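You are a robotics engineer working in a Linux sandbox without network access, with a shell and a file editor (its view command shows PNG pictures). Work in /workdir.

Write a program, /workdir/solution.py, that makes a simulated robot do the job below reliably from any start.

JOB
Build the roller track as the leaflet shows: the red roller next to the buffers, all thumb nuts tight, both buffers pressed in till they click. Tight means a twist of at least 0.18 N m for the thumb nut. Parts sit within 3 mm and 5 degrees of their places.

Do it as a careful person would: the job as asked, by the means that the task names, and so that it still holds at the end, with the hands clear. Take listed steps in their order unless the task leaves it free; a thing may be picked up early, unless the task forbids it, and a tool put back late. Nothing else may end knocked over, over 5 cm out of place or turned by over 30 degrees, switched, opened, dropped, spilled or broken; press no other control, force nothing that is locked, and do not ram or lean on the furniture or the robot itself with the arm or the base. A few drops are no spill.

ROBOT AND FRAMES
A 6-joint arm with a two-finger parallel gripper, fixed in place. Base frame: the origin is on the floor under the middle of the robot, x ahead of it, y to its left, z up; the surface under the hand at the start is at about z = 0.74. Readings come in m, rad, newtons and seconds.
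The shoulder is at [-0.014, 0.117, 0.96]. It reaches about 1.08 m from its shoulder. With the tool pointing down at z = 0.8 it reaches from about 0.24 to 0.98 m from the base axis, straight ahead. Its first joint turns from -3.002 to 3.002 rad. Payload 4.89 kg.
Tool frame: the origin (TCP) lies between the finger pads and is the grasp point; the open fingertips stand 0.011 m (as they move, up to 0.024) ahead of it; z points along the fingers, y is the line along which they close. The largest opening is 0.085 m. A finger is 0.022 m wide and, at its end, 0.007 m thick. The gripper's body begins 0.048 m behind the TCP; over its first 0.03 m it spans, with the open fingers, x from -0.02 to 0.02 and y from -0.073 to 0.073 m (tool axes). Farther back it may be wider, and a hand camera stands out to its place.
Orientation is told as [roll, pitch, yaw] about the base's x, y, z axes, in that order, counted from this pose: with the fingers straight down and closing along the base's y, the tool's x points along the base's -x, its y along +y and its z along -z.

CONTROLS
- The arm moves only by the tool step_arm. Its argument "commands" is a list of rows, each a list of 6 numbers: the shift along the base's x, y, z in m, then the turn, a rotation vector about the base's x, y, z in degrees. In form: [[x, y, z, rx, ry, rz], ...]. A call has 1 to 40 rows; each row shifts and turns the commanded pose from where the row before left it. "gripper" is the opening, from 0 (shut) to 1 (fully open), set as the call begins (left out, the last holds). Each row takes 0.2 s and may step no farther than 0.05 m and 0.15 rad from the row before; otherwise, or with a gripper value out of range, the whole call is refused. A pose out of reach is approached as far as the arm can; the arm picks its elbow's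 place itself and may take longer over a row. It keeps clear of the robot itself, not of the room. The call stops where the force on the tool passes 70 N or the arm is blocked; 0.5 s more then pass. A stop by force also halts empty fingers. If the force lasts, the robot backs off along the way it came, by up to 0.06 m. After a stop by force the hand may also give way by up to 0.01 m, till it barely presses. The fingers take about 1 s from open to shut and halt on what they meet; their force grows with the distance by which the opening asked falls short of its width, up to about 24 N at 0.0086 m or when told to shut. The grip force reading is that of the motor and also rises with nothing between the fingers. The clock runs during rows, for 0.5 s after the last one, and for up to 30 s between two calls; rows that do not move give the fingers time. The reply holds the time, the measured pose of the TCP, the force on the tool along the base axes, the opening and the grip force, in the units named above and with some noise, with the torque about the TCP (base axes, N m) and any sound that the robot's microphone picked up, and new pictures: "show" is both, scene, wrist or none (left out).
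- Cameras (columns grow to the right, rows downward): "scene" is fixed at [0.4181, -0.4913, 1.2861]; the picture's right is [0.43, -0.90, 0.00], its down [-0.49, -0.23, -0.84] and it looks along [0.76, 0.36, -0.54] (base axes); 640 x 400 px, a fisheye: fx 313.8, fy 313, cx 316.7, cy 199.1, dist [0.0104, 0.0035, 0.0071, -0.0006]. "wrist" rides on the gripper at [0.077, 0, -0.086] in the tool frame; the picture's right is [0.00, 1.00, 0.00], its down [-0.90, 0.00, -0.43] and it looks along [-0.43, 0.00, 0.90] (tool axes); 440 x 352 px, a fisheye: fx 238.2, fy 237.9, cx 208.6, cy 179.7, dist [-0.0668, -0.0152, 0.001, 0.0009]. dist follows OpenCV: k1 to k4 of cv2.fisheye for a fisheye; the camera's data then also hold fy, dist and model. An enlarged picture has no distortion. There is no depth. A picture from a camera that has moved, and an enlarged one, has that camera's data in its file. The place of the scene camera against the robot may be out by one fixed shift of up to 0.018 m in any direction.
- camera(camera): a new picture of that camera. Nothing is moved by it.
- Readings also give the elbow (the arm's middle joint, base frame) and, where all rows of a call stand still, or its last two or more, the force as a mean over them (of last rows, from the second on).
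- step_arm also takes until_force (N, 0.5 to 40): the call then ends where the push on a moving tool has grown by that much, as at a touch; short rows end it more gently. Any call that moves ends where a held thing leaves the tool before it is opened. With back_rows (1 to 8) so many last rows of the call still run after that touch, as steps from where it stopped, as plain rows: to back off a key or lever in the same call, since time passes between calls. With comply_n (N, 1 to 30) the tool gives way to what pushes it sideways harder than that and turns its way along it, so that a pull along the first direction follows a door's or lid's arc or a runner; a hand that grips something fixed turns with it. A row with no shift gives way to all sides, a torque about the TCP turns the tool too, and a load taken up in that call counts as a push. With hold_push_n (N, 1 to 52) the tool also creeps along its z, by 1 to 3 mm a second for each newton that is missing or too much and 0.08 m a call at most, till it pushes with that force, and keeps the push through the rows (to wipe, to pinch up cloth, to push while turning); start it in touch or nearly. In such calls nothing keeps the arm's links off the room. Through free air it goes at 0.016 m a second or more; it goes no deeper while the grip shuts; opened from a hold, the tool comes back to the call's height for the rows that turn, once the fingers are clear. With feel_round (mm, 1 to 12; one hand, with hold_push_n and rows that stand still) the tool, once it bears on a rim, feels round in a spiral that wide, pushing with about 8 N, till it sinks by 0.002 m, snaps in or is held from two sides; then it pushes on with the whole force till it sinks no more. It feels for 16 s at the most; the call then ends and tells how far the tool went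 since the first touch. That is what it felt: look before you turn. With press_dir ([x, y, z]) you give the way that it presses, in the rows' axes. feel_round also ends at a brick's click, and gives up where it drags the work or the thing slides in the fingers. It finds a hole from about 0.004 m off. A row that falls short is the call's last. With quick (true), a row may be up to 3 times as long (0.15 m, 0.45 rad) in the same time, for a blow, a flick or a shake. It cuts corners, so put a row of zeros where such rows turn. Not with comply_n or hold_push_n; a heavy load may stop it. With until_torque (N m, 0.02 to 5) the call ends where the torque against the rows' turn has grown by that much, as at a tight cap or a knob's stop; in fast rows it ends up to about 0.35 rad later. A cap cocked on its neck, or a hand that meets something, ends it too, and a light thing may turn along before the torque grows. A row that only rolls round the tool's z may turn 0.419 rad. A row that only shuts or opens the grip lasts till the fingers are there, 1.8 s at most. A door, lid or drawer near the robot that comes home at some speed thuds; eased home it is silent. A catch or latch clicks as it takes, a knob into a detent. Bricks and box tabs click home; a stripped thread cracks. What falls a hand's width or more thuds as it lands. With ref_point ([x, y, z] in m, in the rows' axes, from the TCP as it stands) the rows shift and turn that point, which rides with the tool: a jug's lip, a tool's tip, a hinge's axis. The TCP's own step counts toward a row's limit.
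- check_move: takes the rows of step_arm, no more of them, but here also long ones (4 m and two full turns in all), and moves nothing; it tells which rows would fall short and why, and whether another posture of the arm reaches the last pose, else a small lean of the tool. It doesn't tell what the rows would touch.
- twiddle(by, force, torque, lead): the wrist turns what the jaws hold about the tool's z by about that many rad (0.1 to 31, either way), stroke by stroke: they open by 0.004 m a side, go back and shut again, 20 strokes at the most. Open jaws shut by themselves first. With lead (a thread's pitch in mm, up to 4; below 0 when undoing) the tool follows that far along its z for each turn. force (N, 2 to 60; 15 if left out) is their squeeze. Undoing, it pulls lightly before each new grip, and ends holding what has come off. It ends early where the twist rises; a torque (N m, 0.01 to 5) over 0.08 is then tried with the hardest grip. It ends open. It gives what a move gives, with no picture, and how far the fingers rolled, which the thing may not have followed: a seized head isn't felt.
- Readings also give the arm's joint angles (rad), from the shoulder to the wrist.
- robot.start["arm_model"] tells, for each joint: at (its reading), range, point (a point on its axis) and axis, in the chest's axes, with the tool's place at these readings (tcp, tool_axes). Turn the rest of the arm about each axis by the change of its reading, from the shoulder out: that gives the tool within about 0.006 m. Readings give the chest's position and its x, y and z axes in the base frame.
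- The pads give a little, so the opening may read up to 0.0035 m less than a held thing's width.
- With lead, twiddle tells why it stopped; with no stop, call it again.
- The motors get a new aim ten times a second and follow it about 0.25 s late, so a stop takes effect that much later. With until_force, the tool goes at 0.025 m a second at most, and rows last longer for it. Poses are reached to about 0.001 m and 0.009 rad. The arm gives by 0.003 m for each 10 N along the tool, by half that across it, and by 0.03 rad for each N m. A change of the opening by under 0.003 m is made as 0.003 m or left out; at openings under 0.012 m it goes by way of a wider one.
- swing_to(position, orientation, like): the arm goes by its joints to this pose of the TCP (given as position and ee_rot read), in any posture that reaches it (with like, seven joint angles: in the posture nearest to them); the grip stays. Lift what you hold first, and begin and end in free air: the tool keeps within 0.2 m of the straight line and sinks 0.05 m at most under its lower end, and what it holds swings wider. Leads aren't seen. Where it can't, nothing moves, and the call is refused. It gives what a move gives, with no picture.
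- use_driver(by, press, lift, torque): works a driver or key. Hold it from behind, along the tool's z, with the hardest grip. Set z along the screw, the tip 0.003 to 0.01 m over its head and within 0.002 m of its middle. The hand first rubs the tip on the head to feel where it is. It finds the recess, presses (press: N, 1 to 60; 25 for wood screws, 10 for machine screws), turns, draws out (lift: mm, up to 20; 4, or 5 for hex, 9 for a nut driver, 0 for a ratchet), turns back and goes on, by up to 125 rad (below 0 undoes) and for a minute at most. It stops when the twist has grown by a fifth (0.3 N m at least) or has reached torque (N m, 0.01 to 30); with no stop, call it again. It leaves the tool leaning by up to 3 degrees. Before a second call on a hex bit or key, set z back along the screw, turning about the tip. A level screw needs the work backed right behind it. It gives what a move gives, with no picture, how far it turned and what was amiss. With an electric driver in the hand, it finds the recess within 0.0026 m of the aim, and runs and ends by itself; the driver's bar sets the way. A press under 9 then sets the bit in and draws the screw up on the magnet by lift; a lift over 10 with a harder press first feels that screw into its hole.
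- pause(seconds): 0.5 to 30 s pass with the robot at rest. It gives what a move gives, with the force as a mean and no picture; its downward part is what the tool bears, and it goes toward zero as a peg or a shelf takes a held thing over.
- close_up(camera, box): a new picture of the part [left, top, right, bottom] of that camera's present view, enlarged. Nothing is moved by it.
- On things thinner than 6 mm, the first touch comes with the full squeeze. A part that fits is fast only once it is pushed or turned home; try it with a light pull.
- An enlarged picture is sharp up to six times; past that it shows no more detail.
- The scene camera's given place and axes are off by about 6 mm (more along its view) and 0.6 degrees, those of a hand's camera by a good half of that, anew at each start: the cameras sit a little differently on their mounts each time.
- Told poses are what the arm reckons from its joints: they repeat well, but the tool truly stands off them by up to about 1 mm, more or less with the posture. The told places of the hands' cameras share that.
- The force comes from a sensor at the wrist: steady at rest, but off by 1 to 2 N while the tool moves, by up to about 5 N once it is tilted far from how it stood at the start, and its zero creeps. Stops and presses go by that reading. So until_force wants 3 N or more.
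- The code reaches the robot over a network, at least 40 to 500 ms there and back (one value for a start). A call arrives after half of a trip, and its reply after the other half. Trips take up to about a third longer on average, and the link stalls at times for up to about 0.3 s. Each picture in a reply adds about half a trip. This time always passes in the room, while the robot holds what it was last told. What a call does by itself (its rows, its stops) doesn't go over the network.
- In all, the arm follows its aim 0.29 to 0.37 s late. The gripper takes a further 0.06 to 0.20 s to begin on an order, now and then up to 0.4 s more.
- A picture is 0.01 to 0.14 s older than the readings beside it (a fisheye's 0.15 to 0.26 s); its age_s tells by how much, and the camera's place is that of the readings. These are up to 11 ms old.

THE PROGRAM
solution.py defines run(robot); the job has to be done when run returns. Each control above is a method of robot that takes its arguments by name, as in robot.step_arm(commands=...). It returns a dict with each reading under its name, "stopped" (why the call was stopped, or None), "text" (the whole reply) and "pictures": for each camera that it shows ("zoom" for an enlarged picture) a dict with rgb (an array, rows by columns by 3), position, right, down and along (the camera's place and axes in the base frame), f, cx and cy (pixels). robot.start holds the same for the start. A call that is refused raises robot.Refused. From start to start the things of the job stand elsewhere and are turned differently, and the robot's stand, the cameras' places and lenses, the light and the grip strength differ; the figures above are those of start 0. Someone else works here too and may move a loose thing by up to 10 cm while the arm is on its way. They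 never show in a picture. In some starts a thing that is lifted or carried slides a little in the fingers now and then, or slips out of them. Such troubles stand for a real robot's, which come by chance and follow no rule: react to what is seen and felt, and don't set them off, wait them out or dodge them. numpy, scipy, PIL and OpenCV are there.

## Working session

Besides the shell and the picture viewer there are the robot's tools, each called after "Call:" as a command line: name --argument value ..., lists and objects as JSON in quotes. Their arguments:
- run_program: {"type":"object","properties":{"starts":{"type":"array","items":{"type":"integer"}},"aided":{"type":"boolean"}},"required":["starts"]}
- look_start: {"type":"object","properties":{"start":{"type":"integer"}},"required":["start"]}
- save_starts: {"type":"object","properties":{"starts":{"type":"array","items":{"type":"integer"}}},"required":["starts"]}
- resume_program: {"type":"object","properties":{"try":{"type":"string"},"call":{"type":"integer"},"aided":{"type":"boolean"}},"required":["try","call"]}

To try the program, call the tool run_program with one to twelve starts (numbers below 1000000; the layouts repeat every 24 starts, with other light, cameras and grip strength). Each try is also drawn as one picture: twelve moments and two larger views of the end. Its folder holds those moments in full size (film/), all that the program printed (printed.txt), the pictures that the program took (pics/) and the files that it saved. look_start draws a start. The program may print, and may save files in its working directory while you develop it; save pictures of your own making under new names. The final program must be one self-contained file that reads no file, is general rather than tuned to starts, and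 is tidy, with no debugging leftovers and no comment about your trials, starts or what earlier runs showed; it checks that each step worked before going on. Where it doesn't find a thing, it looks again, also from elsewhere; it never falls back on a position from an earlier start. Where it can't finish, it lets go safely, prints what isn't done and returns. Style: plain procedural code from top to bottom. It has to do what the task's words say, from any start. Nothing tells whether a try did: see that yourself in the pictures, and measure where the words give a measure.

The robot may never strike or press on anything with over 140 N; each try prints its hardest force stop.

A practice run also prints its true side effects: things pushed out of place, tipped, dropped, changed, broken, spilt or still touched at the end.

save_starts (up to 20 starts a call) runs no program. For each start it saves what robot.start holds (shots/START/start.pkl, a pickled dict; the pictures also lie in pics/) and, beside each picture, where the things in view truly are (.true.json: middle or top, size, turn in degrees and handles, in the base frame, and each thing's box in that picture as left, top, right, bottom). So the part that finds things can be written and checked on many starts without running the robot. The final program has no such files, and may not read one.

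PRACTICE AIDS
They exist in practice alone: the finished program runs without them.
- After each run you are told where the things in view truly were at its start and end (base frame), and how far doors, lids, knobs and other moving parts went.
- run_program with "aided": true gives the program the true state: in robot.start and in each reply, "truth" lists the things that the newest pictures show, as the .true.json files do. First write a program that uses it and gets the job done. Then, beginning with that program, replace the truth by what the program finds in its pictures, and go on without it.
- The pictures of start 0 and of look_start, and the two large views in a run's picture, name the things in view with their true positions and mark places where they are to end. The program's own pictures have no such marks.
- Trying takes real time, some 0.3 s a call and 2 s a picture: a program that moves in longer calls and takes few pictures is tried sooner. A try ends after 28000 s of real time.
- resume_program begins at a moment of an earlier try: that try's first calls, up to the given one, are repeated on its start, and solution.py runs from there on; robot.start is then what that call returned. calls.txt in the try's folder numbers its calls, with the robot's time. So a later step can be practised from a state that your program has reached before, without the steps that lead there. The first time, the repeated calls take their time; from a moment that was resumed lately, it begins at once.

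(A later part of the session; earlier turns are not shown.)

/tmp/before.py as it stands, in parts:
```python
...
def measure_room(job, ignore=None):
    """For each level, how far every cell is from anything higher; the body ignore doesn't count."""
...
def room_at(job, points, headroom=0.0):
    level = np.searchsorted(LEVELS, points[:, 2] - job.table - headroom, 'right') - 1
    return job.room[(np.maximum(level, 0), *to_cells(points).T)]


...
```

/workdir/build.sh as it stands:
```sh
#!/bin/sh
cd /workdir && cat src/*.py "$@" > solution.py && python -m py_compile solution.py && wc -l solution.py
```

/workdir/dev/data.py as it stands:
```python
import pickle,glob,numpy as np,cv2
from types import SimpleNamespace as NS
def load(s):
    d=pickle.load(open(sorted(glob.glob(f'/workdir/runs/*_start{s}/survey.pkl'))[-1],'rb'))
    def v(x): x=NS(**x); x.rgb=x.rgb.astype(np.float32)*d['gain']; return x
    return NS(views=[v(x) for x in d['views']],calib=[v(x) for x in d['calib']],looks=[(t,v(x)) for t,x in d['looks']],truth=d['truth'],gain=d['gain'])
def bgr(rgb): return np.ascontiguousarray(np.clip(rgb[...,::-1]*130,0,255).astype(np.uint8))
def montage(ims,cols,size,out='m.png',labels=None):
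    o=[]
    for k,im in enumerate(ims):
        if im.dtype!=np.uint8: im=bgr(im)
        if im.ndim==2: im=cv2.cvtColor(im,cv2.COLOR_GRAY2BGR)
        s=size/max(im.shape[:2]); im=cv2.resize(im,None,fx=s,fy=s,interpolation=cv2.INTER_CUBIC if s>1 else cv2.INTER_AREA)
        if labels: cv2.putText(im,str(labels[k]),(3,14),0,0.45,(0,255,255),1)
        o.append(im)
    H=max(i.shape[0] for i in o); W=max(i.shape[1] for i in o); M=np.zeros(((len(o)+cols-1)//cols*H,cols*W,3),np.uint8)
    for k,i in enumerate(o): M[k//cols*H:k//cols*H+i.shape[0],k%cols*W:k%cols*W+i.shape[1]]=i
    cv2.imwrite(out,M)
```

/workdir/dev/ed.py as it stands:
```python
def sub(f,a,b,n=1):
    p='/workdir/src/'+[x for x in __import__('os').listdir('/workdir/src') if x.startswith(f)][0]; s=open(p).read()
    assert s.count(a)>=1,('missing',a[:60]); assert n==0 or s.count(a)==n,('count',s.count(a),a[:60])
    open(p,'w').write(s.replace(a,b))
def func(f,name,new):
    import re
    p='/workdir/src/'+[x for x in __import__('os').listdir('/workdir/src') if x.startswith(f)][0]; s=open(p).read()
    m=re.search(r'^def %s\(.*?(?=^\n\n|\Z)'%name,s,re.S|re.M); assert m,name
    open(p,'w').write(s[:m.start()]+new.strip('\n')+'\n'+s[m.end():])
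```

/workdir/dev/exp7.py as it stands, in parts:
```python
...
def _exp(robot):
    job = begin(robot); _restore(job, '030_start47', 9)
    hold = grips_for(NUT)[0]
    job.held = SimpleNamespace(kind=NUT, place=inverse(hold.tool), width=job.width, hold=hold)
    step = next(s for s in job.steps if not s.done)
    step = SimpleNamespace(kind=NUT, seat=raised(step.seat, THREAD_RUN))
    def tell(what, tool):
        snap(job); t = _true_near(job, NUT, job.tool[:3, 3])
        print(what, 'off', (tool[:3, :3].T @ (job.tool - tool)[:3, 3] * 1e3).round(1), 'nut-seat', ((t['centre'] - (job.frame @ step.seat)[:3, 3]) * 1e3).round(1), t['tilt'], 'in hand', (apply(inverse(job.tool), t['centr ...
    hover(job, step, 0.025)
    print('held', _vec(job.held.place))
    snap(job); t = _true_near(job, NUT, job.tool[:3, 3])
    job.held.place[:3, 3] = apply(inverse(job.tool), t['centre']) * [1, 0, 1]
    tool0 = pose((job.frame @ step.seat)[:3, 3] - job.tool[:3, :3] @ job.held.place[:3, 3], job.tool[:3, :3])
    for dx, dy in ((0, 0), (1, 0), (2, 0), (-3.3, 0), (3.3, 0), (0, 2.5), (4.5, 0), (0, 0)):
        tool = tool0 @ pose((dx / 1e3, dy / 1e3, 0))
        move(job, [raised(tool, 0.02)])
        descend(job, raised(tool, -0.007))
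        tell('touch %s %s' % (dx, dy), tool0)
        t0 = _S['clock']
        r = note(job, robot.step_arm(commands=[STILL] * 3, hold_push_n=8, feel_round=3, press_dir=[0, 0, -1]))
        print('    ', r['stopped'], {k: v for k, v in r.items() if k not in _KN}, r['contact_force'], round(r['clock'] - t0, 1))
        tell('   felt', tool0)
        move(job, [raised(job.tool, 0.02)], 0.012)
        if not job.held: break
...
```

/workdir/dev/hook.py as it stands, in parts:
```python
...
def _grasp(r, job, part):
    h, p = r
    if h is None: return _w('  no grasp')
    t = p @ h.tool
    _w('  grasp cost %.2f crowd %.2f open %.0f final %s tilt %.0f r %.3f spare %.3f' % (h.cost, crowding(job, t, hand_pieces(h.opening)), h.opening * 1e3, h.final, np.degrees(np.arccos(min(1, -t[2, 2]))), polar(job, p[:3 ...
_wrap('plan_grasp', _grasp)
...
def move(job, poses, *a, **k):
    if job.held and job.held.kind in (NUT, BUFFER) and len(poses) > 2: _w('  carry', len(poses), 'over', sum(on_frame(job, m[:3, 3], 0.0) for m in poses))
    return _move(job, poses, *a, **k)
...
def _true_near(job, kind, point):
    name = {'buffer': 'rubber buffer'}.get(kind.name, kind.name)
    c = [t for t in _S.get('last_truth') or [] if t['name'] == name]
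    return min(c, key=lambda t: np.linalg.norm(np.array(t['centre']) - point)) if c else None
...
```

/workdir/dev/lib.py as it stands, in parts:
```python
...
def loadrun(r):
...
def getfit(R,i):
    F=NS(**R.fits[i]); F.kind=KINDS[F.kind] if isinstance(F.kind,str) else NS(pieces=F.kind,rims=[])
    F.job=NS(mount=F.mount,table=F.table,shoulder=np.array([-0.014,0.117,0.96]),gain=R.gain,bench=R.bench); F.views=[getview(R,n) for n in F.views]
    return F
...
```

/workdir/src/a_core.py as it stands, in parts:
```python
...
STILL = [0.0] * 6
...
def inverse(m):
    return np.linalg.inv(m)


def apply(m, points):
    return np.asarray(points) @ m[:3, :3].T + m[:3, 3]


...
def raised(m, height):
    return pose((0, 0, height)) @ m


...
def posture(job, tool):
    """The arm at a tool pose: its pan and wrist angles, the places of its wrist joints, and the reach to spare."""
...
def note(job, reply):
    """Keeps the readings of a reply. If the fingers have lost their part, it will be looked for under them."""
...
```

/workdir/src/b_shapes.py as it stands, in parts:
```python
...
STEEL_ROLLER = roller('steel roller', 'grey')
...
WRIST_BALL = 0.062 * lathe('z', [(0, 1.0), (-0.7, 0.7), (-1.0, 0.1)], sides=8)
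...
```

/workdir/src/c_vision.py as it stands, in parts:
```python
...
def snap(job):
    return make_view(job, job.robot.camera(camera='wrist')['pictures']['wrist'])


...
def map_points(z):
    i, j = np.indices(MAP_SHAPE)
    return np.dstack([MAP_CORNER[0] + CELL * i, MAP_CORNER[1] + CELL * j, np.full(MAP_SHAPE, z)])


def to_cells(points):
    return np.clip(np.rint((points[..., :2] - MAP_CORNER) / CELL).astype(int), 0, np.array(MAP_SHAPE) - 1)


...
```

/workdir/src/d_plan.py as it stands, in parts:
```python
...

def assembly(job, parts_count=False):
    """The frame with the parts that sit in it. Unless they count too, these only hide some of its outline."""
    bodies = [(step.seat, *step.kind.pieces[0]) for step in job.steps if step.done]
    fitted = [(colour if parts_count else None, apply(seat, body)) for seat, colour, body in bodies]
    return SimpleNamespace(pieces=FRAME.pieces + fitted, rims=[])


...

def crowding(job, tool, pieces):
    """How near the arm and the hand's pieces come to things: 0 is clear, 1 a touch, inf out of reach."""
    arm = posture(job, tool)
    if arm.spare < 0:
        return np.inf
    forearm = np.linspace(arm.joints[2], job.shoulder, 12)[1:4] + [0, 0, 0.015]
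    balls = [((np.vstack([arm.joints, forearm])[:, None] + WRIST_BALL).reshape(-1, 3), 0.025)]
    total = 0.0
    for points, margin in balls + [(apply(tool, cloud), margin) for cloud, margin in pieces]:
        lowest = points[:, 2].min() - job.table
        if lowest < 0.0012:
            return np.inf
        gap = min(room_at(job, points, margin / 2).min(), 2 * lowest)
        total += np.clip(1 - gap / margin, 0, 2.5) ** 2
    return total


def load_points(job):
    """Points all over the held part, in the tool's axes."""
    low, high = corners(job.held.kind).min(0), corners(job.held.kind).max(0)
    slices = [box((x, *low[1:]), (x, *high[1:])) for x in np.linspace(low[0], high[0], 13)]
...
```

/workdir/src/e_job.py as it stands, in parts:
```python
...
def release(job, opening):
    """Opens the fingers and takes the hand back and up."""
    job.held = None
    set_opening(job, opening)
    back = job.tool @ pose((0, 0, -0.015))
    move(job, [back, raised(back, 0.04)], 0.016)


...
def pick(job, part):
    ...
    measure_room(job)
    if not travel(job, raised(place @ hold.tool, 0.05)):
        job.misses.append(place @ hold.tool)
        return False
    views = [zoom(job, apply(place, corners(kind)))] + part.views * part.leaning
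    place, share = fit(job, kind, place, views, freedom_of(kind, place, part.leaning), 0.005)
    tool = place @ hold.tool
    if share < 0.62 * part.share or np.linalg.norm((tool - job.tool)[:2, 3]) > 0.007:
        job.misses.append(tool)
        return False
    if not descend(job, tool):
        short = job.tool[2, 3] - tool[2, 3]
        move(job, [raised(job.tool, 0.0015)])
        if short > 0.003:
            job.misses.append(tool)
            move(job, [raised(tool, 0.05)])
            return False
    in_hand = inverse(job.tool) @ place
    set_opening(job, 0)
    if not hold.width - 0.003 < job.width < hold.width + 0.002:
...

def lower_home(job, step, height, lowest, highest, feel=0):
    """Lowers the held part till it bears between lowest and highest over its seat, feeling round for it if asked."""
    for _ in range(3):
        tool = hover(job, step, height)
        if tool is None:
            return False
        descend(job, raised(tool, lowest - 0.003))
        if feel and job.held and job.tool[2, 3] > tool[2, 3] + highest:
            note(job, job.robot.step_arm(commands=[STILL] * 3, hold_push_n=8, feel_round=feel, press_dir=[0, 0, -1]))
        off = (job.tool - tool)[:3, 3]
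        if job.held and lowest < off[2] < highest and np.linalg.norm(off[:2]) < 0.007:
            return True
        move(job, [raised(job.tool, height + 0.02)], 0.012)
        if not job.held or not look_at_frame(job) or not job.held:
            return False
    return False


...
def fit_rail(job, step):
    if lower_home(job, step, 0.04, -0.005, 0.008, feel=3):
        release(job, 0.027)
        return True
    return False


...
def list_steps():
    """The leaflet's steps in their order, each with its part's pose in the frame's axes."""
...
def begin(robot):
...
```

```bash
cd /workdir && cat > /tmp/m.py <<'EOF'
exec(open('/workdir/dev/lib.py').read())
import zlib,json
def state(run,n):
    st=pickle.loads(zlib.decompress(open('/workdir/runs/%s/state%d.pkl'%(run,n),'rb').read()))
    job=NS(**st); job.shoulder=np.array([.06,0,.96]); job.steps=list_steps(); job.misses=[]; job.held=None
    for s,d in zip(job.steps,job.done): s.done=d
    job.heights=np.round(job.heights.astype(float),4); measure_room(job); return job
if __name__=='__main__':
    job=state('034_start60',12); R=loadrun('034_start60'); F=getfit(R,64)
    tool=F.views[0].tool; tool=raised(tool,-0.05); arm=posture(job,tool)
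    print(tool.round(3)); print(arm.joints*1e3, np.degrees(arm.angles))
    forearm = np.linspace(arm.joints[2], job.shoulder, 12)[1:4] + [0, 0, 0.015]
    for c in np.vstack([arm.joints,forearm]):
        p=c+WRIST_BALL; print(c*1e3,'gap',room_at(job,p,0.0125).min()*1e3,'low',(p[:,2].min()-0.74)*1e3, 'frame',apply(inverse(job.frame),c)*1e3)
    h=(np.clip(job.heights/0.1,0,1)*255).astype(np.uint8); im=cv2.cvtColor(h,cv2.COLOR_GRAY2BGR)
    for c in np.vstack([arm.joints,tool[:3,3]]): cv2.circle(im,tuple(to_cells(c)[::-1].tolist()),25 if c[2]>0.79 else 3,(0,0,255))
    im=cv2.resize(im[200:480,160:520][::-1,::-1],None,fx=1.5,fy=1.5)
    R=loadrun('034_start69'); F=getfit(R,11); b=cv2.resize(F.views[0].raw[...,::-1],(420,420))
    cv2.imwrite('/tmp/o.png',np.hstack([im,b]))
EOF
python /tmp/m.py; grep "forearm" runs/034_start60/log.txt | head -1 | cut -c1-400
```

```text
[[ 0.5  -0.04  0.87  0.76]
 [-0.02 -1.   -0.04 -0.4 ]
 [ 0.87  0.   -0.5   0.77]
 [ 0.    0.    0.    1.  ]]
[[ 545.77 -389.13  885.32]
 [ 504.5  -337.93  809.99]
 [ 400.17 -422.02  809.99]] [ -51.13  -48.87   40.73 -150.17]
[ 545.77 -389.13  885.32] gap 90.45349 low 83.32054199683282 frame [-189.67 -140.71  145.32]
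[ 504.5  -337.93  809.99] gap -5.4922495 low 7.993825071809679 frame [-181.52  -75.45   69.99]
[ 400.17 -422.02  809.99] gap 69.43023 low 7.993825071809679 frame [-314.49  -58.86   69.99]
[ 369.25 -383.66  838.63] gap 70.43024 low 36.6307500652816 frame [-308.39   -9.96   98.63]
[ 338.32 -345.29  852.27] gap 88.414734 low 50.267675058753404 frame [-302.29   38.94  112.27]
[ 307.4  -306.92  865.9 ] gap 119.84496 low 63.904600052225206 frame [-296.19   87.84  125.9 ]
1796.5 c458    reply stopped in row 8: the arm was blocked (forearm on something outside); the commanded pose is now the measured one {'the forearm leant on something, up to 79 N': '', 'hardest press of base, trunk or arm so far': '79 N', 'stops so far': 1} ['the forearm leant on something, up to 79 N'] [0.7503, -0.3928, 0.806] [0.2, -0.9, -1.7] 0.034
```

View /tmp/o.png

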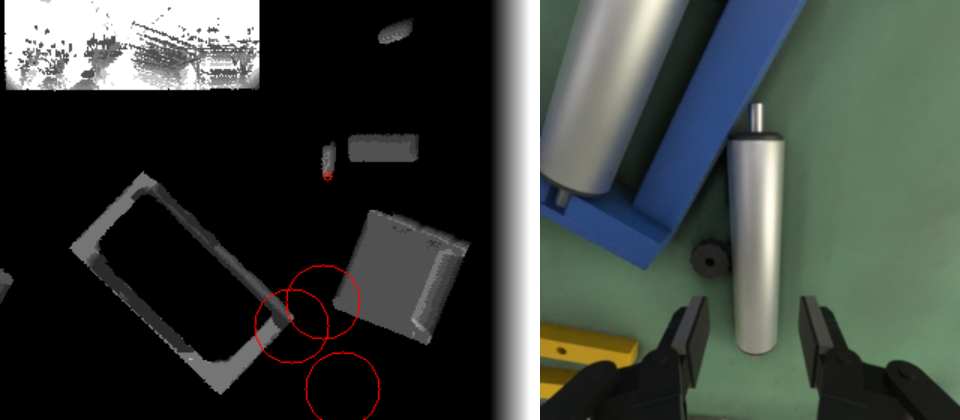

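```bash
cd /workdir && cat > /tmp/e.py <<'EOF'
exec(open('/workdir/dev/ed.py').read())
func('d','crowding','''
def crowding(job, tool, pieces):
    """How near the arm and the hand's pieces come to things: 0 is clear, 1 a touch, inf out of reach.

    Nothing feels for the arm's links, so bringing them close to anything counts as much worse than a touch.
    """
    arm = posture(job, tool)
    if arm.spare < 0:
        return np.inf
    forearm = np.linspace(arm.joints[2], job.shoulder, 12)[1:4] + [0, 0, 0.015]
    links = (np.vstack([arm.joints, arm.joints[1:].mean(0), forearm])[:, None] + WRIST_BALL).reshape(-1, 3)
    total = 20.0 * (room_at(job, links, 0.01).min() < 0.012)
    for points, margin in [(links, 0.025)] + [(apply(tool, cloud), margin) for cloud, margin in pieces]:
        lowest = points[:, 2].min() - job.table
        if lowest < 0.0012:
            return np.inf
        gap = min(room_at(job, points, margin / 2).min(), 2 * lowest)
        total += np.clip(1 - gap / margin, 0, 2.5) ** 2
    return total
''')
sub('d','''def assembly(job, parts_count=False):''','''def doubt_map(job, point):
    """Something unknown lies near the point: the bench there counts as taken till it is seen to be free."""
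    around = np.linalg.norm(map_points(0)[..., :2] - point[:2], axis=-1) < 0.07
    job.heights[around] = np.maximum(job.heights[around], 0.025)


def assembly(job, parts_count=False):''')
sub('e','''            job.misses.append(tool)
            move(job, [raised(tool, 0.05)])
''','''            job.misses.append(tool)
            doubt_map(job, tool[:3, 3])
            move(job, [raised(tool, 0.05)])
''')
EOF
python /tmp/e.py; cat > dev/exp9.py <<'EOF'

def _exp(robot):
    job = begin(robot)
    def tell(what):
        snap(job); t = _true_near(job, STEEL_ROLLER, job.tool[:3, 3]); f = [x for x in _S['last_truth'] if x['name'] == 'track frame']
        print(what, job.tool[:3, 3].round(4), t['centre'], t['yaw'], t['tilt'], 'tool yaw', np.degrees(np.arctan2(job.tool[1, 0], job.tool[0, 0])).round(1), [(x['centre'], x['yaw']) for x in f], job.width)
    tell('before')
    z = robot.close_up(camera='wrist', box=[60, 50, 360, 350])['pictures']['zoom']['rgb']; cv2.imwrite('e.png', z[..., ::-1])
    r = note(job, robot.step_arm(commands=[STILL] * 3, hold_push_n=8, feel_round=2, press_dir=[0, 0, -1]))
    print(r['stopped'], r.get('the tool went since the first touch'), r['contact_force'])
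    tell('after')
    release(job, 0.039); tell('released')
_run = _exp
EOF
./build.sh dev/hook.py dev/exp9.py
```

```text
1373 solution.py
```

Call:
resume_program --try "034_start62" --call 59 --aided true

```text
start 62: the program ran to its end; ended at 135 s after 8 calls; force stops 0; side effects: none; picture: runs/035_start62/film.png
truly, at the start (base frame, m): track frame middle [0.612, -0.205, 0.775], turned -67.0 degrees; steel roller middle [0.61, 0.286, 0.766], turned -92.0 degrees; steel roller middle [0.634, 0.102, 0.758], turned 12.0 degrees; steel roller middle [0.61, -0.484, 0.766], turned -93.0 degrees; steel roller middle [0.607, -0.544, 0.766], turned -93.0 degrees; steel roller middle [0.604, -0.604, 0.766], turned -93.0 degrees; red roller middle [0.608, 0.226, 0.766], turned -92.0 degrees; guide rail middle [0.803, -0.214, 0.748], turned -92.0 degrees; guide rail middle [0.854, -0.23, 0.748], turned -90.0 degrees; thumb nut middle [0.841, 0.147, 0.748], turned 75.0 degrees; thumb nut middle [0.765, 0.244, 0.748], turned -71.0 degrees; thumb nut middle [0.89, 0.234, 0.748], turned -30.0 degrees; thumb nut middle [0.641, 0.363, 0.748], turned 94.0 degrees; rubber buffer middle [0.924, -0.411, 0.75], turned -122.0 degrees; rubber buffer middle [0.764, -0.531, 0.772], turned 21.0 degrees; roller cradle middle [0.607, -0.544, 0.755], turned -93.0 degrees
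truly, at the end (base frame, m): track frame middle [0.612, -0.205, 0.775], turned -67.0 degrees; steel roller middle [0.61, 0.286, 0.766], turned -92.0 degrees; steel roller middle [0.562, -0.091, 0.776], turned -67.0 degrees; steel roller middle [0.61, -0.484, 0.766], turned -93.0 degrees; steel roller middle [0.607, -0.544, 0.766], turned -93.0 degrees; steel roller middle [0.604, -0.604, 0.766], turned -93.0 degrees; red roller middle [0.608, 0.226, 0.766], turned -92.0 degrees; guide rail middle [0.803, -0.214, 0.748], turned -92.0 degrees; guide rail middle [0.854, -0.23, 0.748], turned -90.0 degrees; thumb nut middle [0.841, 0.147, 0.748], turned 75.0 degrees; thumb nut middle [0.765, 0.244, 0.748], turned -71.0 degrees; thumb nut middle [0.89, 0.234, 0.748], turned -30.0 degrees; thumb nut middle [0.641, 0.363, 0.748], turned 94.0 degrees; rubber buffer middle [0.924, -0.411, 0.75], turned -122.0 degrees; rubber buffer middle [0.764, -0.531, 0.772], turned 21.0 degrees; roller cradle middle [0.608, 0.226, 0.755], turned -92.0 degrees
before [ 0.56 -0.09  0.8 ] [0.564, -0.089, 0.79] -65.0 26 tool yaw 23.0 [([0.612, -0.205, 0.775], -67.0)] 0.0292
stopped in row 3: it sank and bears again, or is held from two sides; the commanded pose is now the measured one [-0.0023, -0.0009, -0.0032] [-0.6, -0.1, -1.6]
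after [ 0.56 -0.09  0.79] [0.562, -0.091, 0.776] -67.0 27 tool yaw 23.3 [([0.612, -0.205, 0.775], -67.0)] 0.0292
released [ 0.56 -0.09  0.84] [0.562, -0.091, 0.776] -67.0 30 tool yaw 23.2 [([0.612, -0.205, 0.775], -67.0)] 0.0392
```

```bash
cd /workdir && cat > /tmp/e.py <<'EOF'
exec(open('/workdir/dev/ed.py').read())
sub('e','def lower_home(job, step, height, lowest, highest, feel=0):','def lower_home(job, step, height, lowest, highest):')
sub('e','over its seat, feeling round for it if asked."""','over its seat, feeling round if need be."""')
sub('e','if feel and job.held and','if job.held and')
sub('e','feel_round=feel','feel_round=3')
sub('e',', feel=3)',')',3)
EOF
python /tmp/e.py; python - <<'EOF'
s=open('/workdir/dev/hook.py').read()
s=s.replace("_KN = {","_KN = {'hardest press of base, trunk or arm so far', 'stops so far', ")
open('/workdir/dev/hook.py','w').write(s)
EOF
./build.sh dev/hook.py
```

```text
1360 solution.py
```

Call:
run_program --starts '[72,73,74,75,76,77,78,79,80,81,82,83]'

```text
start 72: the program ran to its end; ended at 1873 s after 570 calls; force stops 0; side effects: none; picture: runs/036_start72/film.png
truly, at the start (base frame, m): track frame middle [0.567, -0.148, 0.775], turned 88.0 degrees; steel roller middle [0.538, 0.294, 0.766], turned -87.0 degrees; steel roller middle [0.665, 0.14, 0.755], turned -88.0 degrees; steel roller middle [0.548, -0.422, 0.766], turned -55.0 degrees; steel roller middle [0.582, -0.471, 0.766], turned -55.0 degrees; steel roller middle [0.616, -0.521, 0.766], turned -55.0 degrees; red roller middle [0.541, 0.234, 0.766], turned -87.0 degrees; guide rail middle [0.712, -0.127, 0.748], turned -84.0 degrees; guide rail middle [0.792, -0.214, 0.748], turned -91.0 degrees; thumb nut middle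 [0.683, 0.062, 0.748], turned -62.0 degrees; thumb nut middle [0.923, 0.233, 0.748], turned -17.0 degrees; thumb nut middle [0.782, 0.228, 0.748], turned 23.0 degrees; thumb nut middle [0.716, 0.277, 0.748], turned 157.0 degrees; rubber buffer middle [0.748, -0.411, 0.75], turned 172.0 degrees; rubber buffer middle [0.934, -0.456, 0.75], turned -22.0 degrees; roller cradle middle [0.541, 0.234, 0.755], turned -87.0 degrees
truly, at the end (base frame, m): track frame middle [0.566, -0.147, 0.775], turned 88.0 degrees; steel roller middle [0.561, -0.273, 0.776], turned -92.0 degrees; steel roller middle [0.564, -0.223, 0.776], turned 88.0 degrees; steel roller middle [0.566, -0.173, 0.776], turned -92.0 degrees; steel roller middle [0.566, -0.123, 0.776], turned -92.0 degrees; steel roller middle [0.57, -0.073, 0.776], turned 88.0 degrees; red roller middle [0.571, -0.022, 0.776], turned -92.0 degrees; guide rail middle [0.647, -0.15, 0.792], turned -92.0 degrees; guide rail middle [0.485, -0.145, 0.792], turned -92.0 degrees; thumb nut middle [0.644, -0.25, 0.808], turned -122.0 degrees; thumb nut middle [0.488, -0.045, 0.808], turned -79.0 degrees; thumb nut middle [0.482, -0.245, 0.808], turned -52.0 degrees; thumb nut middle [0.65, -0.05, 0.808], turned 94.0 degrees; rubber buffer middle [0.607, 0.014, 0.782], turned 146.0 degrees; rubber buffer middle [0.535, 0.016, 0.782], turned 164.0 degrees; roller cradle middle [0.541, 0.234, 0.755], turned -87.0 degrees
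truly, parts that move: label remover bottle trigger turns from 0 (shut) to 20 (open) degrees: -0 at the start, -0 to -0 on the way, -0 at the end
The roller track is built.

start 73: the program ran to its end; ended at 1920 s after 632 calls; force stops 0; side effects: none; picture: runs/036_start73/film.png
truly, at the start (base frame, m): track frame middle [0.584, -0.201, 0.775], turned 23.0 degrees; steel roller middle [0.65, 0.339, 0.755], turned -105.0 degrees; steel roller middle [0.634, 0.095, 0.758], turned -161.0 degrees; steel roller middle [0.661, -0.47, 0.766], turned -90.0 degrees; steel roller middle [0.661, -0.53, 0.766], turned -90.0 degrees; steel roller middle [0.664, -0.659, 0.755], turned -112.0 degrees; red roller middle [0.661, 0.225, 0.766], turned -90.0 degrees; guide rail middle [0.801, -0.235, 0.748], turned -90.0 degrees; guide rail middle [0.858, -0.096, 0.748], turned -88.0 degrees; thumb nut middle [0.86, 0.165, 0.748], turned -174.0 degrees; thumb nut middle [0.865, 0.228, 0.748], turned 120.0 degrees; thumb nut middle [0.86, 0.276, 0.748], turned -179.0 degrees; thumb nut middle [0.837, 0.374, 0.748], turned -115.0 degrees; rubber buffer middle [0.862, -0.501, 0.75], turned -137.0 degrees; rubber buffer middle [0.848, -0.586, 0.75], turned 97.0 degrees; roller cradle middle [0.661, 0.225, 0.755], turned -90.0 degrees
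truly, at the end (base frame, m): track frame middle [0.583, -0.201, 0.775], turned 23.0 degrees; steel roller middle [0.514, -0.229, 0.776], turned 23.0 degrees; steel roller middle [0.468, -0.247, 0.776], turned -157.0 degrees; steel roller middle [0.56, -0.209, 0.776], turned -157.0 degrees; steel roller middle [0.607, -0.191, 0.776], turned -157.0 degrees; steel roller middle [0.652, -0.172, 0.776], turned 23.0 degrees; red roller middle [0.699, -0.152, 0.776], turned -157.0 degrees; guide rail middle [0.615, -0.275, 0.792], turned -157.0 degrees; guide rail middle [0.552, -0.126, 0.792], turned -157.0 degrees; thumb nut middle [0.522, -0.314, 0.808], turned 110.0 degrees; thumb nut middle [0.707, -0.237, 0.808], turned 52.0 degrees; thumb nut middle [0.46, -0.164, 0.808], turned 52.0 degrees; thumb nut middle [0.645, -0.087, 0.808], turned 77.0 degrees; rubber buffer middle [0.747, -0.171, 0.782], turned -149.0 degrees; rubber buffer middle [0.72, -0.105, 0.782], turned -7.0 degrees; leaflet middle [0.993, -0.085, 0.873], turned -90.0 degrees
truly, parts that move: paper lid turns from 0 (shut) to 100 (open) degrees: -0 at the start, -0 to -0 on the way, -0 at the end
The roller track is built.

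start 74: the program ran to its end; ended at 1989 s after 623 calls; force stops 0; side effects: none; picture: runs/036_start74/film.png
truly, at the start (base frame, m): track frame middle [0.577, -0.199, 0.775], turned -113.0 degrees; steel roller middle [0.708, 0.212, 0.766], turned -119.0 degrees; steel roller middle [0.651, 0.106, 0.766], turned -119.0 degrees; steel roller middle [0.644, -0.499, 0.766], turned -120.0 degrees; steel roller middle [0.614, -0.551, 0.766], turned -120.0 degrees; steel roller middle [0.584, -0.603, 0.766], turned -120.0 degrees; red roller middle [0.679, 0.159, 0.766], turned -119.0 degrees; guide rail middle [0.773, -0.308, 0.748], turned -87.0 degrees; guide rail middle [0.835, -0.266, 0.748], turned -86.0 degrees; thumb nut middle [0.824, 0.067, 0.748], turned -85.0 degrees; thumb nut middle [0.87, 0.121, 0.748], turned 28.0 degrees; thumb nut middle [0.935, 0.159, 0.748], turned -102.0 degrees; thumb nut middle [0.969, 0.284, 0.748], turned 11.0 degrees; rubber buffer middle [0.928, -0.442, 0.75], turned 23.0 degrees; rubber buffer middle [0.979, -0.53, 0.75], turned 158.0 degrees; roller cradle middle [0.614, -0.551, 0.755], turned -120.0 degrees
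truly, at the end (base frame, m): track frame middle [0.577, -0.199, 0.775], turned -113.0 degrees; steel roller middle [0.606, -0.13, 0.776], turned -112.0 degrees; steel roller middle [0.625, -0.083, 0.776], turned -113.0 degrees; steel roller middle [0.587, -0.176, 0.776], turned -113.0 degrees; steel roller middle [0.567, -0.222, 0.776], turned 67.0 degrees; steel roller middle [0.548, -0.268, 0.776], turned -112.0 degrees; red roller middle [0.53, -0.315, 0.776], turned -112.0 degrees; guide rail middle [0.502, -0.168, 0.792], turned 68.0 degrees; guide rail middle [0.652, -0.229, 0.792], turned -113.0 degrees; thumb nut middle [0.54, -0.075, 0.808], turned -126.0 degrees; thumb nut middle [0.463, -0.26, 0.808], turned -44.0 degrees; thumb nut middle [0.69, -0.137, 0.808], turned -152.0 degrees; thumb nut middle [0.613, -0.322, 0.808], turned -71.0 degrees; rubber buffer middle [0.481, -0.335, 0.782], turned 114.0 degrees; rubber buffer middle [0.548, -0.363, 0.782], turned 58.0 degrees; roller cradle middle [0.614, -0.551, 0.755], turned -120.0 degrees
The roller track is built.

start 75: the program ran to its end; ended at 1934 s after 630 calls; force stops 0; side effects: none; picture: runs/036_start75/film.png
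truly, at the start (base frame, m): track frame middle [0.638, 0.239, 0.775], turned -64.0 degrees; steel roller middle [0.268, 0.509, 0.766], turned -48.0 degrees; steel roller middle [0.348, 0.419, 0.766], turned -48.0 degrees; steel roller middle [0.83, 0.01, 0.766], turned -70.0 degrees; steel roller middle [0.85, -0.046, 0.766], turned -70.0 degrees; steel roller middle [0.871, -0.103, 0.766], turned -70.0 degrees; red roller middle [0.308, 0.464, 0.766], turned -48.0 degrees; guide rail middle [0.821, 0.307, 0.748], turned -45.0 degrees; guide rail middle [0.817, 0.368, 0.748], turned -47.0 degrees; thumb nut middle [0.542, 0.56, 0.748], turned -140.0 degrees; thumb nut middle [0.61, 0.686, 0.748], turned 149.0 degrees; thumb nut middle [0.425, 0.722, 0.748], turned -6.0 degrees; thumb nut middle [0.413, 0.784, 0.748], turned -71.0 degrees; rubber buffer middle [0.98, 0.252, 0.75], turned 116.0 degrees; rubber buffer middle [0.967, 0.056, 0.772], turned 27.0 degrees; roller cradle middle [0.308, 0.464, 0.755], turned -48.0 degrees
truly, at the end (base frame, m): track frame middle [0.638, 0.239, 0.775], turned -65.0 degrees; steel roller middle [0.606, 0.306, 0.776], turned -65.0 degrees; steel roller middle [0.585, 0.352, 0.776], turned -65.0 degrees; steel roller middle [0.627, 0.261, 0.776], turned -65.0 degrees; steel roller middle [0.648, 0.216, 0.776], turned -65.0 degrees; steel roller middle [0.67, 0.171, 0.776], turned -64.0 degrees; red roller middle [0.691, 0.126, 0.776], turned 116.0 degrees; guide rail middle [0.564, 0.203, 0.792], turned 116.0 degrees; guide rail middle [0.711, 0.273, 0.792], turned 115.0 degrees; thumb nut middle [0.521, 0.294, 0.808], turned 167.0 degrees; thumb nut middle [0.754, 0.183, 0.808], turned 87.0 degrees; thumb nut middle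 [0.607, 0.114, 0.808], turned -40.0 degrees; thumb nut middle [0.668, 0.364, 0.808], turned -130.0 degrees; rubber buffer middle [0.74, 0.107, 0.782], turned -89.0 degrees; rubber buffer middle [0.675, 0.076, 0.782], turned 132.0 degrees; roller cradle middle [0.85, -0.046, 0.755], turned -70.0 degrees
truly, parts that move: paper lid turns from 0 (shut) to 100 (open) degrees: -0 at the start, -0 to -0 on the way, -0 at the end
The roller track is built.

start 76: the program ran to its end; ended at 2043 s after 658 calls; force stops 0; side effects: none; picture: runs/036_start76/film.png
truly, at the start (base frame, m): track frame middle [0.657, -0.162, 0.775], turned -179.0 degrees; steel roller middle [0.708, 0.342, 0.766], turned -95.0 degrees; steel roller middle [0.718, 0.119, 0.755], turned 162.0 degrees; steel roller middle [0.747, -0.304, 0.766], turned -93.0 degrees; steel roller middle [0.745, -0.364, 0.766], turned -93.0 degrees; steel roller middle [0.742, -0.424, 0.766], turned -93.0 degrees; red roller middle [0.703, 0.282, 0.766], turned -95.0 degrees; guide rail middle [0.885, -0.187, 0.748], turned -86.0 degrees; guide rail middle [0.958, -0.186, 0.748], turned -87.0 degrees; thumb nut middle [0.793, -0.005, 0.748], turned -155.0 degrees; thumb nut middle [0.908, 0.199, 0.748], turned -142.0 degrees; thumb nut middle [1.032, 0.321, 0.748], turned -12.0 degrees; thumb nut middle [0.881, 0.268, 0.748], turned -64.0 degrees; rubber buffer middle [0.988, -0.382, 0.75], turned 66.0 degrees; rubber buffer middle [0.949, -0.499, 0.75], turned 89.0 degrees; roller cradle middle [0.745, -0.364, 0.755], turned -93.0 degrees
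truly, at the end (base frame, m): track frame middle [0.657, -0.162, 0.775], turned -179.0 degrees; steel roller middle [0.732, -0.16, 0.776], turned -179.0 degrees; steel roller middle [0.782, -0.16, 0.776], turned 1.0 degrees; steel roller middle [0.682, -0.162, 0.776], turned -179.0 degrees; steel roller middle [0.632, -0.164, 0.776], turned -179.0 degrees; steel roller middle [0.582, -0.163, 0.776], turned 1.0 degrees; red roller middle [0.532, -0.166, 0.776], turned -179.0 degrees; guide rail middle [0.654, -0.081, 0.792], turned -178.0 degrees; guide rail middle [0.66, -0.243, 0.792], turned 2.0 degrees; thumb nut middle [0.755, -0.079, 0.808], turned 166.0 degrees; thumb nut middle [0.759, -0.241, 0.808], turned 151.0 degrees; thumb nut middle [0.559, -0.245, 0.808], turned 2.0 degrees; thumb nut middle [0.555, -0.083, 0.808], turned 165.0 degrees; rubber buffer middle [0.494, -0.13, 0.782], turned -125.0 degrees; rubber buffer middle [0.495, -0.202, 0.782], turned -142.0 degrees; roller cradle middle [0.745, -0.364, 0.755], turned -93.0 degrees
truly, parts that move: paper lid turns from 0 (shut) to 100 (open) degrees: -0 at the start, -0 to -0 on the way, -0 at the end
The roller track is built.

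start 77: the program ran to its end; ended at 1861 s after 597 calls; force stops 0; side effects: none; picture: runs/036_start77/film.png
truly, at the start (base frame, m): track frame middle [0.525, -0.165, 0.775], turned 141.0 degrees; steel roller middle [0.616, 0.278, 0.766], turned -85.0 degrees; steel roller middle [0.611, 0.117, 0.759], turned -40.0 degrees; steel roller middle [0.526, -0.393, 0.766], turned -95.0 degrees; steel roller middle [0.52, -0.453, 0.766], turned -95.0 degrees; steel roller middle [0.64, -0.606, 0.755], turned -98.0 degrees; red roller middle [0.622, 0.219, 0.766], turned -85.0 degrees; guide rail middle [0.759, -0.214, 0.748], turned -89.0 degrees; guide rail middle [0.8, -0.239, 0.748], turned -90.0 degrees; thumb nut middle [0.755, 0.158, 0.748], turned 6.0 degrees; thumb nut middle [0.821, 0.161, 0.748], turned -130.0 degrees; thumb nut middle [0.795, 0.282, 0.748], turned -177.0 degrees; thumb nut middle [0.585, 0.376, 0.748], turned -151.0 degrees; rubber buffer middle [0.692, -0.433, 0.75], turned -83.0 degrees; rubber buffer middle [0.864, -0.377, 0.75], turned -148.0 degrees; roller cradle middle [0.622, 0.219, 0.755], turned -85.0 degrees
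truly, at the end (base frame, m): track frame middle [0.525, -0.164, 0.775], turned 141.0 degrees; steel roller middle [0.545, -0.179, 0.776], turned -39.0 degrees; steel roller middle [0.622, -0.242, 0.776], turned -39.0 degrees; steel roller middle [0.583, -0.211, 0.776], turned -39.0 degrees; steel roller middle [0.505, -0.148, 0.776], turned -39.0 degrees; steel roller middle [0.466, -0.118, 0.776], turned -39.0 degrees; red roller middle [0.428, -0.086, 0.776], turned 141.0 degrees; guide rail middle [0.576, -0.101, 0.792], turned -39.0 degrees; guide rail middle [0.475, -0.227, 0.792], turned 141.0 degrees; thumb nut middle [0.497, -0.038, 0.808], turned -13.0 degrees; thumb nut middle [0.552, -0.29, 0.808], turned 165.0 degrees; thumb nut middle [0.396, -0.165, 0.808], turned 160.0 degrees; thumb nut middle [0.653, -0.163, 0.808], turned 131.0 degrees; rubber buffer middle [0.42, -0.035, 0.782], turned 36.0 degrees; rubber buffer middle [0.375, -0.091, 0.782], turned -23.0 degrees; roller cradle middle [0.52, -0.453, 0.755], turned -95.0 degrees
truly, parts that move: label remover bottle trigger turns from 0 (shut) to 20 (open) degrees: -0 at the start, -0 to -0 on the way, -0 at the end
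The roller track is built.

start 78: the program ran to its end; ended at 2021 s after 590 calls; force stops 0; side effects: none; picture: runs/036_start78/film.png
truly, at the start (base frame, m): track frame middle [0.573, -0.259, 0.775], turned 63.0 degrees; steel roller middle [0.555, 0.263, 0.766], turned -95.0 degrees; steel roller middle [0.568, -0.005, 0.755], turned 115.0 degrees; steel roller middle [0.628, -0.533, 0.766], turned -109.0 degrees; steel roller middle [0.609, -0.59, 0.766], turned -109.0 degrees; steel roller middle [0.59, -0.647, 0.766], turned -109.0 degrees; red roller middle [0.549, 0.204, 0.766], turned -95.0 degrees; guide rail middle [0.771, -0.284, 0.748], turned -89.0 degrees; guide rail middle [0.852, -0.233, 0.748], turned -94.0 degrees; thumb nut middle [0.833, 0.033, 0.748], turned -33.0 degrees; thumb nut middle [0.697, 0.104, 0.748], turned 102.0 degrees; thumb nut middle [0.989, 0.145, 0.748], turned -45.0 degrees; thumb nut middle [0.762, 0.174, 0.748], turned -127.0 degrees; rubber buffer middle [0.905, -0.49, 0.75], turned -16.0 degrees; rubber buffer middle [0.819, -0.595, 0.75], turned -86.0 degrees; roller cradle middle [0.549, 0.204, 0.755], turned -95.0 degrees
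truly, at the end (base frame, m): track frame middle [0.573, -0.259, 0.775], turned 63.0 degrees; steel roller middle [0.539, -0.326, 0.776], turned -117.0 degrees; steel roller middle [0.515, -0.37, 0.776], turned -117.0 degrees; steel roller middle [0.561, -0.281, 0.776], turned -117.0 degrees; steel roller middle [0.584, -0.237, 0.776], turned -117.0 degrees; steel roller middle [0.607, -0.192, 0.776], turned -117.0 degrees; red roller middle [0.629, -0.147, 0.776], turned -117.0 degrees; guide rail middle [0.645, -0.296, 0.792], turned -117.0 degrees; guide rail middle [0.501, -0.222, 0.792], turned -117.0 degrees; thumb nut middle [0.455, -0.311, 0.808], turned -86.0 degrees; thumb nut middle [0.599, -0.385, 0.808], turned 34.0 degrees; thumb nut middle [0.546, -0.133, 0.808], turned -174.0 degrees; thumb nut middle [0.69, -0.207, 0.808], turned 175.0 degrees; rubber buffer middle [0.615, -0.098, 0.782], turned -71.0 degrees; rubber buffer middle [0.679, -0.131, 0.782], turned -9.0 degrees; roller cradle middle [0.549, 0.204, 0.755], turned -95.0 degrees
truly, parts that move: paper lid turns from 0 (shut) to 100 (open) degrees: -0 at the start, -0 to -0 on the way, -0 at the end; label remover bottle trigger turns from 0 (shut) to 20 (open) degrees: -0 at the start, -0 to -0 on the way, -0 at the end
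The roller track is built.

start 79: the program ran to its end; ended at 1919 s after 590 calls; force stops 0; side effects: none; picture: runs/036_start79/film.png
truly, at the start (base frame, m): track frame middle [0.594, -0.246, 0.775], turned -58.0 degrees; steel roller middle [0.662, 0.227, 0.766], turned -96.0 degrees; steel roller middle [0.649, 0.108, 0.766], turned -96.0 degrees; steel roller middle [0.608, -0.538, 0.766], turned -91.0 degrees; steel roller middle [0.607, -0.598, 0.766], turned -91.0 degrees; steel roller middle [0.676, -0.703, 0.755], turned 84.0 degrees; red roller middle [0.655, 0.167, 0.766], turned -96.0 degrees; guide rail middle [0.798, -0.307, 0.748], turned -87.0 degrees; guide rail middle [0.859, -0.199, 0.748], turned -84.0 degrees; thumb nut middle [0.809, 0.013, 0.748], turned 7.0 degrees; thumb nut middle [0.826, 0.137, 0.748], turned 129.0 degrees; thumb nut middle [0.669, 0.298, 0.748], turned 162.0 degrees; thumb nut middle [0.832, 0.268, 0.748], turned -13.0 degrees; rubber buffer middle [0.92, -0.472, 0.75], turned -15.0 degrees; rubber buffer middle [0.912, -0.55, 0.75], turned -120.0 degrees; roller cradle middle [0.607, -0.598, 0.755], turned -91.0 degrees
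truly, at the end (base frame, m): track frame middle [0.594, -0.245, 0.775], turned -58.0 degrees; steel roller middle [0.555, -0.182, 0.776], turned -58.0 degrees; steel roller middle [0.528, -0.14, 0.776], turned -58.0 degrees; steel roller middle [0.58, -0.225, 0.776], turned 122.0 degrees; steel roller middle [0.608, -0.267, 0.776], turned -58.0 degrees; steel roller middle [0.634, -0.309, 0.776], turned 122.0 degrees; red roller middle [0.661, -0.351, 0.776], turned -58.0 degrees; guide rail middle [0.525, -0.289, 0.792], turned -58.0 degrees; guide rail middle [0.663, -0.203, 0.792], turned -58.0 degrees; thumb nut middle [0.579, -0.373, 0.808], turned -67.0 degrees; thumb nut middle [0.61, -0.118, 0.808], turned 74.0 degrees; thumb nut middle [0.473, -0.204, 0.808], turned 74.0 degrees; thumb nut middle [0.716, -0.287, 0.808], turned -86.0 degrees; rubber buffer middle [0.65, -0.402, 0.782], turned 17.0 degrees; rubber buffer middle [0.711, -0.364, 0.782], turned 95.0 degrees; buffer block middle [0.801, -0.54, 0.747], turned -90.0 degrees
The roller track is built.

start 80: the program ran to its end; ended at 2044 s after 602 calls; force stops 0; side effects: none; picture: runs/036_start80/film.png
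truly, at the start (base frame, m): track frame middle [0.549, -0.292, 0.775], turned -85.0 degrees; steel roller middle [0.711, 0.235, 0.766], turned -90.0 degrees; steel roller middle [0.666, -0.039, 0.755], turned -83.0 degrees; steel roller middle [0.698, -0.518, 0.766], turned -90.0 degrees; steel roller middle [0.699, -0.578, 0.766], turned -90.0 degrees; steel roller middle [0.699, -0.638, 0.766], turned -90.0 degrees; red roller middle [0.711, 0.175, 0.766], turned -90.0 degrees; guide rail middle [0.788, -0.208, 0.748], turned -64.0 degrees; guide rail middle [0.9, -0.289, 0.748], turned -90.0 degrees; thumb nut middle [0.871, -0.021, 0.748], turned -90.0 degrees; thumb nut middle [0.835, 0.088, 0.748], turned -170.0 degrees; thumb nut middle [0.96, 0.22, 0.748], turned -27.0 degrees; thumb nut middle [0.63, 0.316, 0.748], turned 167.0 degrees; rubber buffer middle [0.98, -0.452, 0.75], turned -97.0 degrees; rubber buffer middle [0.943, -0.534, 0.75], turned 43.0 degrees; roller cradle middle [0.711, 0.175, 0.755], turned -90.0 degrees
truly, at the end (base frame, m): track frame middle [0.548, -0.292, 0.775], turned -85.0 degrees; steel roller middle [0.542, -0.218, 0.776], turned -85.0 degrees; steel roller middle [0.538, -0.168, 0.776], turned -85.0 degrees; steel roller middle [0.547, -0.268, 0.776], turned -85.0 degrees; steel roller middle [0.55, -0.318, 0.776], turned -85.0 degrees; steel roller middle [0.555, -0.367, 0.776], turned -85.0 degrees; red roller middle [0.559, -0.417, 0.776], turned -85.0 degrees; guide rail middle [0.468, -0.299, 0.792], turned -85.0 degrees; guide rail middle [0.629, -0.286, 0.792], turned 95.0 degrees; thumb nut middle [0.621, -0.186, 0.808], turned -143.0 degrees; thumb nut middle [0.476, -0.399, 0.808], turned 105.0 degrees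; thumb nut middle [0.638, -0.385, 0.808], turned -82.0 degrees; thumb nut middle [0.459, -0.2, 0.808], turned 83.0 degrees; rubber buffer middle [0.526, -0.457, 0.782], turned -139.0 degrees; rubber buffer middle [0.598, -0.451, 0.782], turned 102.0 degrees; roller cradle middle [0.699, -0.578, 0.755], turned -90.0 degrees
The roller track is built.

start 81: the program ran to its end; ended at 2033 s after 663 calls; force stops 0; side effects: none; picture: runs/036_start81/film.png
truly, at the start (base frame, m): track frame middle [0.571, -0.243, 0.775], turned -43.0 degrees; steel roller middle [0.609, 0.285, 0.766], turned -109.0 degrees; steel roller middle [0.59, 0.076, 0.755], turned 21.0 degrees; steel roller middle [0.555, -0.482, 0.766], turned -93.0 degrees; steel roller middle [0.551, -0.542, 0.766], turned -93.0 degrees; steel roller middle [0.548, -0.602, 0.766], turned -93.0 degrees; red roller middle [0.59, 0.228, 0.766], turned -109.0 degrees; guide rail middle [0.811, -0.249, 0.748], turned -91.0 degrees; guide rail middle [0.85, -0.239, 0.748], turned -90.0 degrees; thumb nut middle [0.732, 0.052, 0.748], turned 128.0 degrees; thumb nut middle [0.782, 0.236, 0.748], turned -9.0 degrees; thumb nut middle [0.925, 0.207, 0.748], turned -69.0 degrees; thumb nut middle [0.845, 0.296, 0.748], turned 81.0 degrees; rubber buffer middle [0.909, -0.458, 0.75], turned 124.0 degrees; rubber buffer middle [0.855, -0.508, 0.75], turned 94.0 degrees
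truly, at the end (base frame, m): track frame middle [0.571, -0.243, 0.775], turned -43.0 degrees; steel roller middle [0.516, -0.193, 0.776], turned 137.0 degrees; steel roller middle [0.479, -0.158, 0.776], turned -43.0 degrees; steel roller middle [0.553, -0.226, 0.776], turned 137.0 degrees; steel roller middle [0.589, -0.259, 0.776], turned 137.0 degrees; steel roller middle [0.626, -0.293, 0.776], turned -43.0 degrees; red roller middle [0.663, -0.328, 0.776], turned 137.0 degrees; guide rail middle [0.514, -0.303, 0.792], turned -43.0 degrees; guide rail middle [0.625, -0.184, 0.792], turned -43.0 degrees; thumb nut middle [0.442, -0.234, 0.808], turned 30.0 degrees; thumb nut middle [0.589, -0.371, 0.808], turned -92.0 degrees; thumb nut middle [0.699, -0.252, 0.808], turned -25.0 degrees; thumb nut middle [0.553, -0.116, 0.808], turned 5.0 degrees; rubber buffer middle [0.714, -0.327, 0.782], turned -13.0 degrees; rubber buffer middle [0.665, -0.38, 0.782], turned -64.0 degrees; buffer block middle [0.801, -0.49, 0.747], turned -90.0 degrees
truly, parts that move: paper lid turns from 0 (shut) to 100 (open) degrees: -0 at the start, -0 to -0 on the way, -0 at the end
The roller track is built.

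start 82: the program ran to its end; ended at 2034 s after 657 calls; force stops 0; side effects: none; picture: runs/036_start82/film.png
truly, at the start (base frame, m): track frame middle [0.671, -0.035, 0.775], turned 85.0 degrees; steel roller middle [0.712, 0.375, 0.766], turned -109.0 degrees; steel roller middle [0.674, 0.261, 0.766], turned -109.0 degrees; steel roller middle [0.59, -0.358, 0.758], turned 171.0 degrees; steel roller middle [0.558, -0.484, 0.766], turned -114.0 degrees; steel roller middle [0.533, -0.538, 0.766], turned -114.0 degrees; red roller middle [0.693, 0.318, 0.766], turned -109.0 degrees; guide rail middle [0.856, -0.197, 0.748], turned -86.0 degrees; guide rail middle [0.918, -0.158, 0.748], turned -90.0 degrees; thumb nut middle [0.873, 0.06, 0.748], turned -54.0 degrees; thumb nut middle [0.98, 0.242, 0.748], turned -85.0 degrees; thumb nut middle [0.877, 0.158, 0.748], turned -177.0 degrees; thumb nut middle [0.832, 0.368, 0.748], turned 110.0 degrees; rubber buffer middle [0.733, -0.381, 0.75], turned -161.0 degrees; rubber buffer middle [0.964, -0.36, 0.75], turned 24.0 degrees; roller cradle middle [0.558, -0.484, 0.755], turned -114.0 degrees
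truly, at the end (base frame, m): track frame middle [0.671, -0.035, 0.775], turned 85.0 degrees; steel roller middle [0.678, 0.039, 0.776], turned -95.0 degrees; steel roller middle [0.666, -0.11, 0.776], turned -95.0 degrees; steel roller middle [0.662, -0.16, 0.776], turned -95.0 degrees; steel roller middle [0.669, -0.061, 0.776], turned -95.0 degrees; steel roller middle [0.674, -0.011, 0.776], turned -95.0 degrees; red roller middle [0.682, 0.089, 0.776], turned -94.0 degrees; guide rail middle [0.751, -0.041, 0.792], turned -95.0 degrees; guide rail middle [0.59, -0.029, 0.792], turned -95.0 degrees; thumb nut middle [0.744, -0.141, 0.808], turned -45.0 degrees; thumb nut middle [0.599, 0.071, 0.808], turned -62.0 degrees; thumb nut middle [0.76, 0.058, 0.808], turned 151.0 degrees; thumb nut middle [0.583, -0.128, 0.808], turned 48.0 degrees; rubber buffer middle [0.72, 0.124, 0.782], turned 161.0 degrees; rubber buffer middle [0.649, 0.13, 0.782], turned 108.0 degrees; roller cradle middle [0.693, 0.318, 0.755], turned -109.0 degrees
truly, parts that move: paper lid turns from 0 (shut) to 100 (open) degrees: -0 at the start, -0 to -0 on the way, -0 at the end
The roller track is built.

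start 83: the program ran to its end; ended at 1834 s after 604 calls; force stops 0; side effects: none; picture: runs/036_start83/film.png
truly, at the start (base frame, m): track frame middle [0.549, 0.228, 0.775], turned 37.0 degrees; steel roller middle [0.377, 0.583, 0.755], turned -29.0 degrees; steel roller middle [0.497, 0.461, 0.766], turned -35.0 degrees; steel roller middle [0.739, 0.027, 0.758], turned 55.0 degrees; steel roller middle [0.86, -0.012, 0.766], turned -26.0 degrees; steel roller middle [0.914, -0.039, 0.766], turned -26.0 degrees; red roller middle [0.447, 0.495, 0.766], turned -35.0 degrees; guide rail middle [0.773, 0.354, 0.748], turned -41.0 degrees; guide rail middle [0.796, 0.407, 0.748], turned -44.0 degrees; thumb nut middle [0.583, 0.542, 0.748], turned -60.0 degrees; thumb nut middle [0.536, 0.709, 0.748], turned 112.0 degrees; thumb nut middle [0.321, 0.655, 0.748], turned 37.0 degrees; thumb nut middle [0.412, 0.77, 0.748], turned 1.0 degrees; rubber buffer middle [0.962, 0.358, 0.75], turned 60.0 degrees; rubber buffer middle [1.072, 0.308, 0.75], turned 109.0 degrees; roller cradle middle [0.447, 0.495, 0.755], turned -35.0 degrees
truly, at the end (base frame, m): track frame middle [0.549, 0.228, 0.775], turned 37.0 degrees; steel roller middle [0.489, 0.182, 0.776], turned -143.0 degrees; steel roller middle [0.449, 0.152, 0.776], turned -143.0 degrees; steel roller middle [0.53, 0.213, 0.776], turned 37.0 degrees; steel roller middle [0.568, 0.243, 0.776], turned 37.0 degrees; steel roller middle [0.608, 0.274, 0.776], turned 37.0 degrees; red roller middle [0.649, 0.302, 0.776], turned -143.0 degrees; guide rail middle [0.597, 0.164, 0.792], turned -143.0 degrees; guide rail middle [0.501, 0.292, 0.792], turned 37.0 degrees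; thumb nut middle [0.678, 0.223, 0.808], turned -110.0 degrees; thumb nut middle [0.58, 0.353, 0.808], turned 54.0 degrees; thumb nut middle [0.518, 0.103, 0.808], turned -56.0 degrees; thumb nut middle [0.42, 0.232, 0.808], turned -64.0 degrees; rubber buffer middle [0.7, 0.297, 0.782], turned -152.0 degrees; rubber buffer middle [0.657, 0.355, 0.782], turned -173.0 degrees; leaflet middle [0.804, 0.581, 0.873], turned -44.0 degrees
The roller track is built.
```

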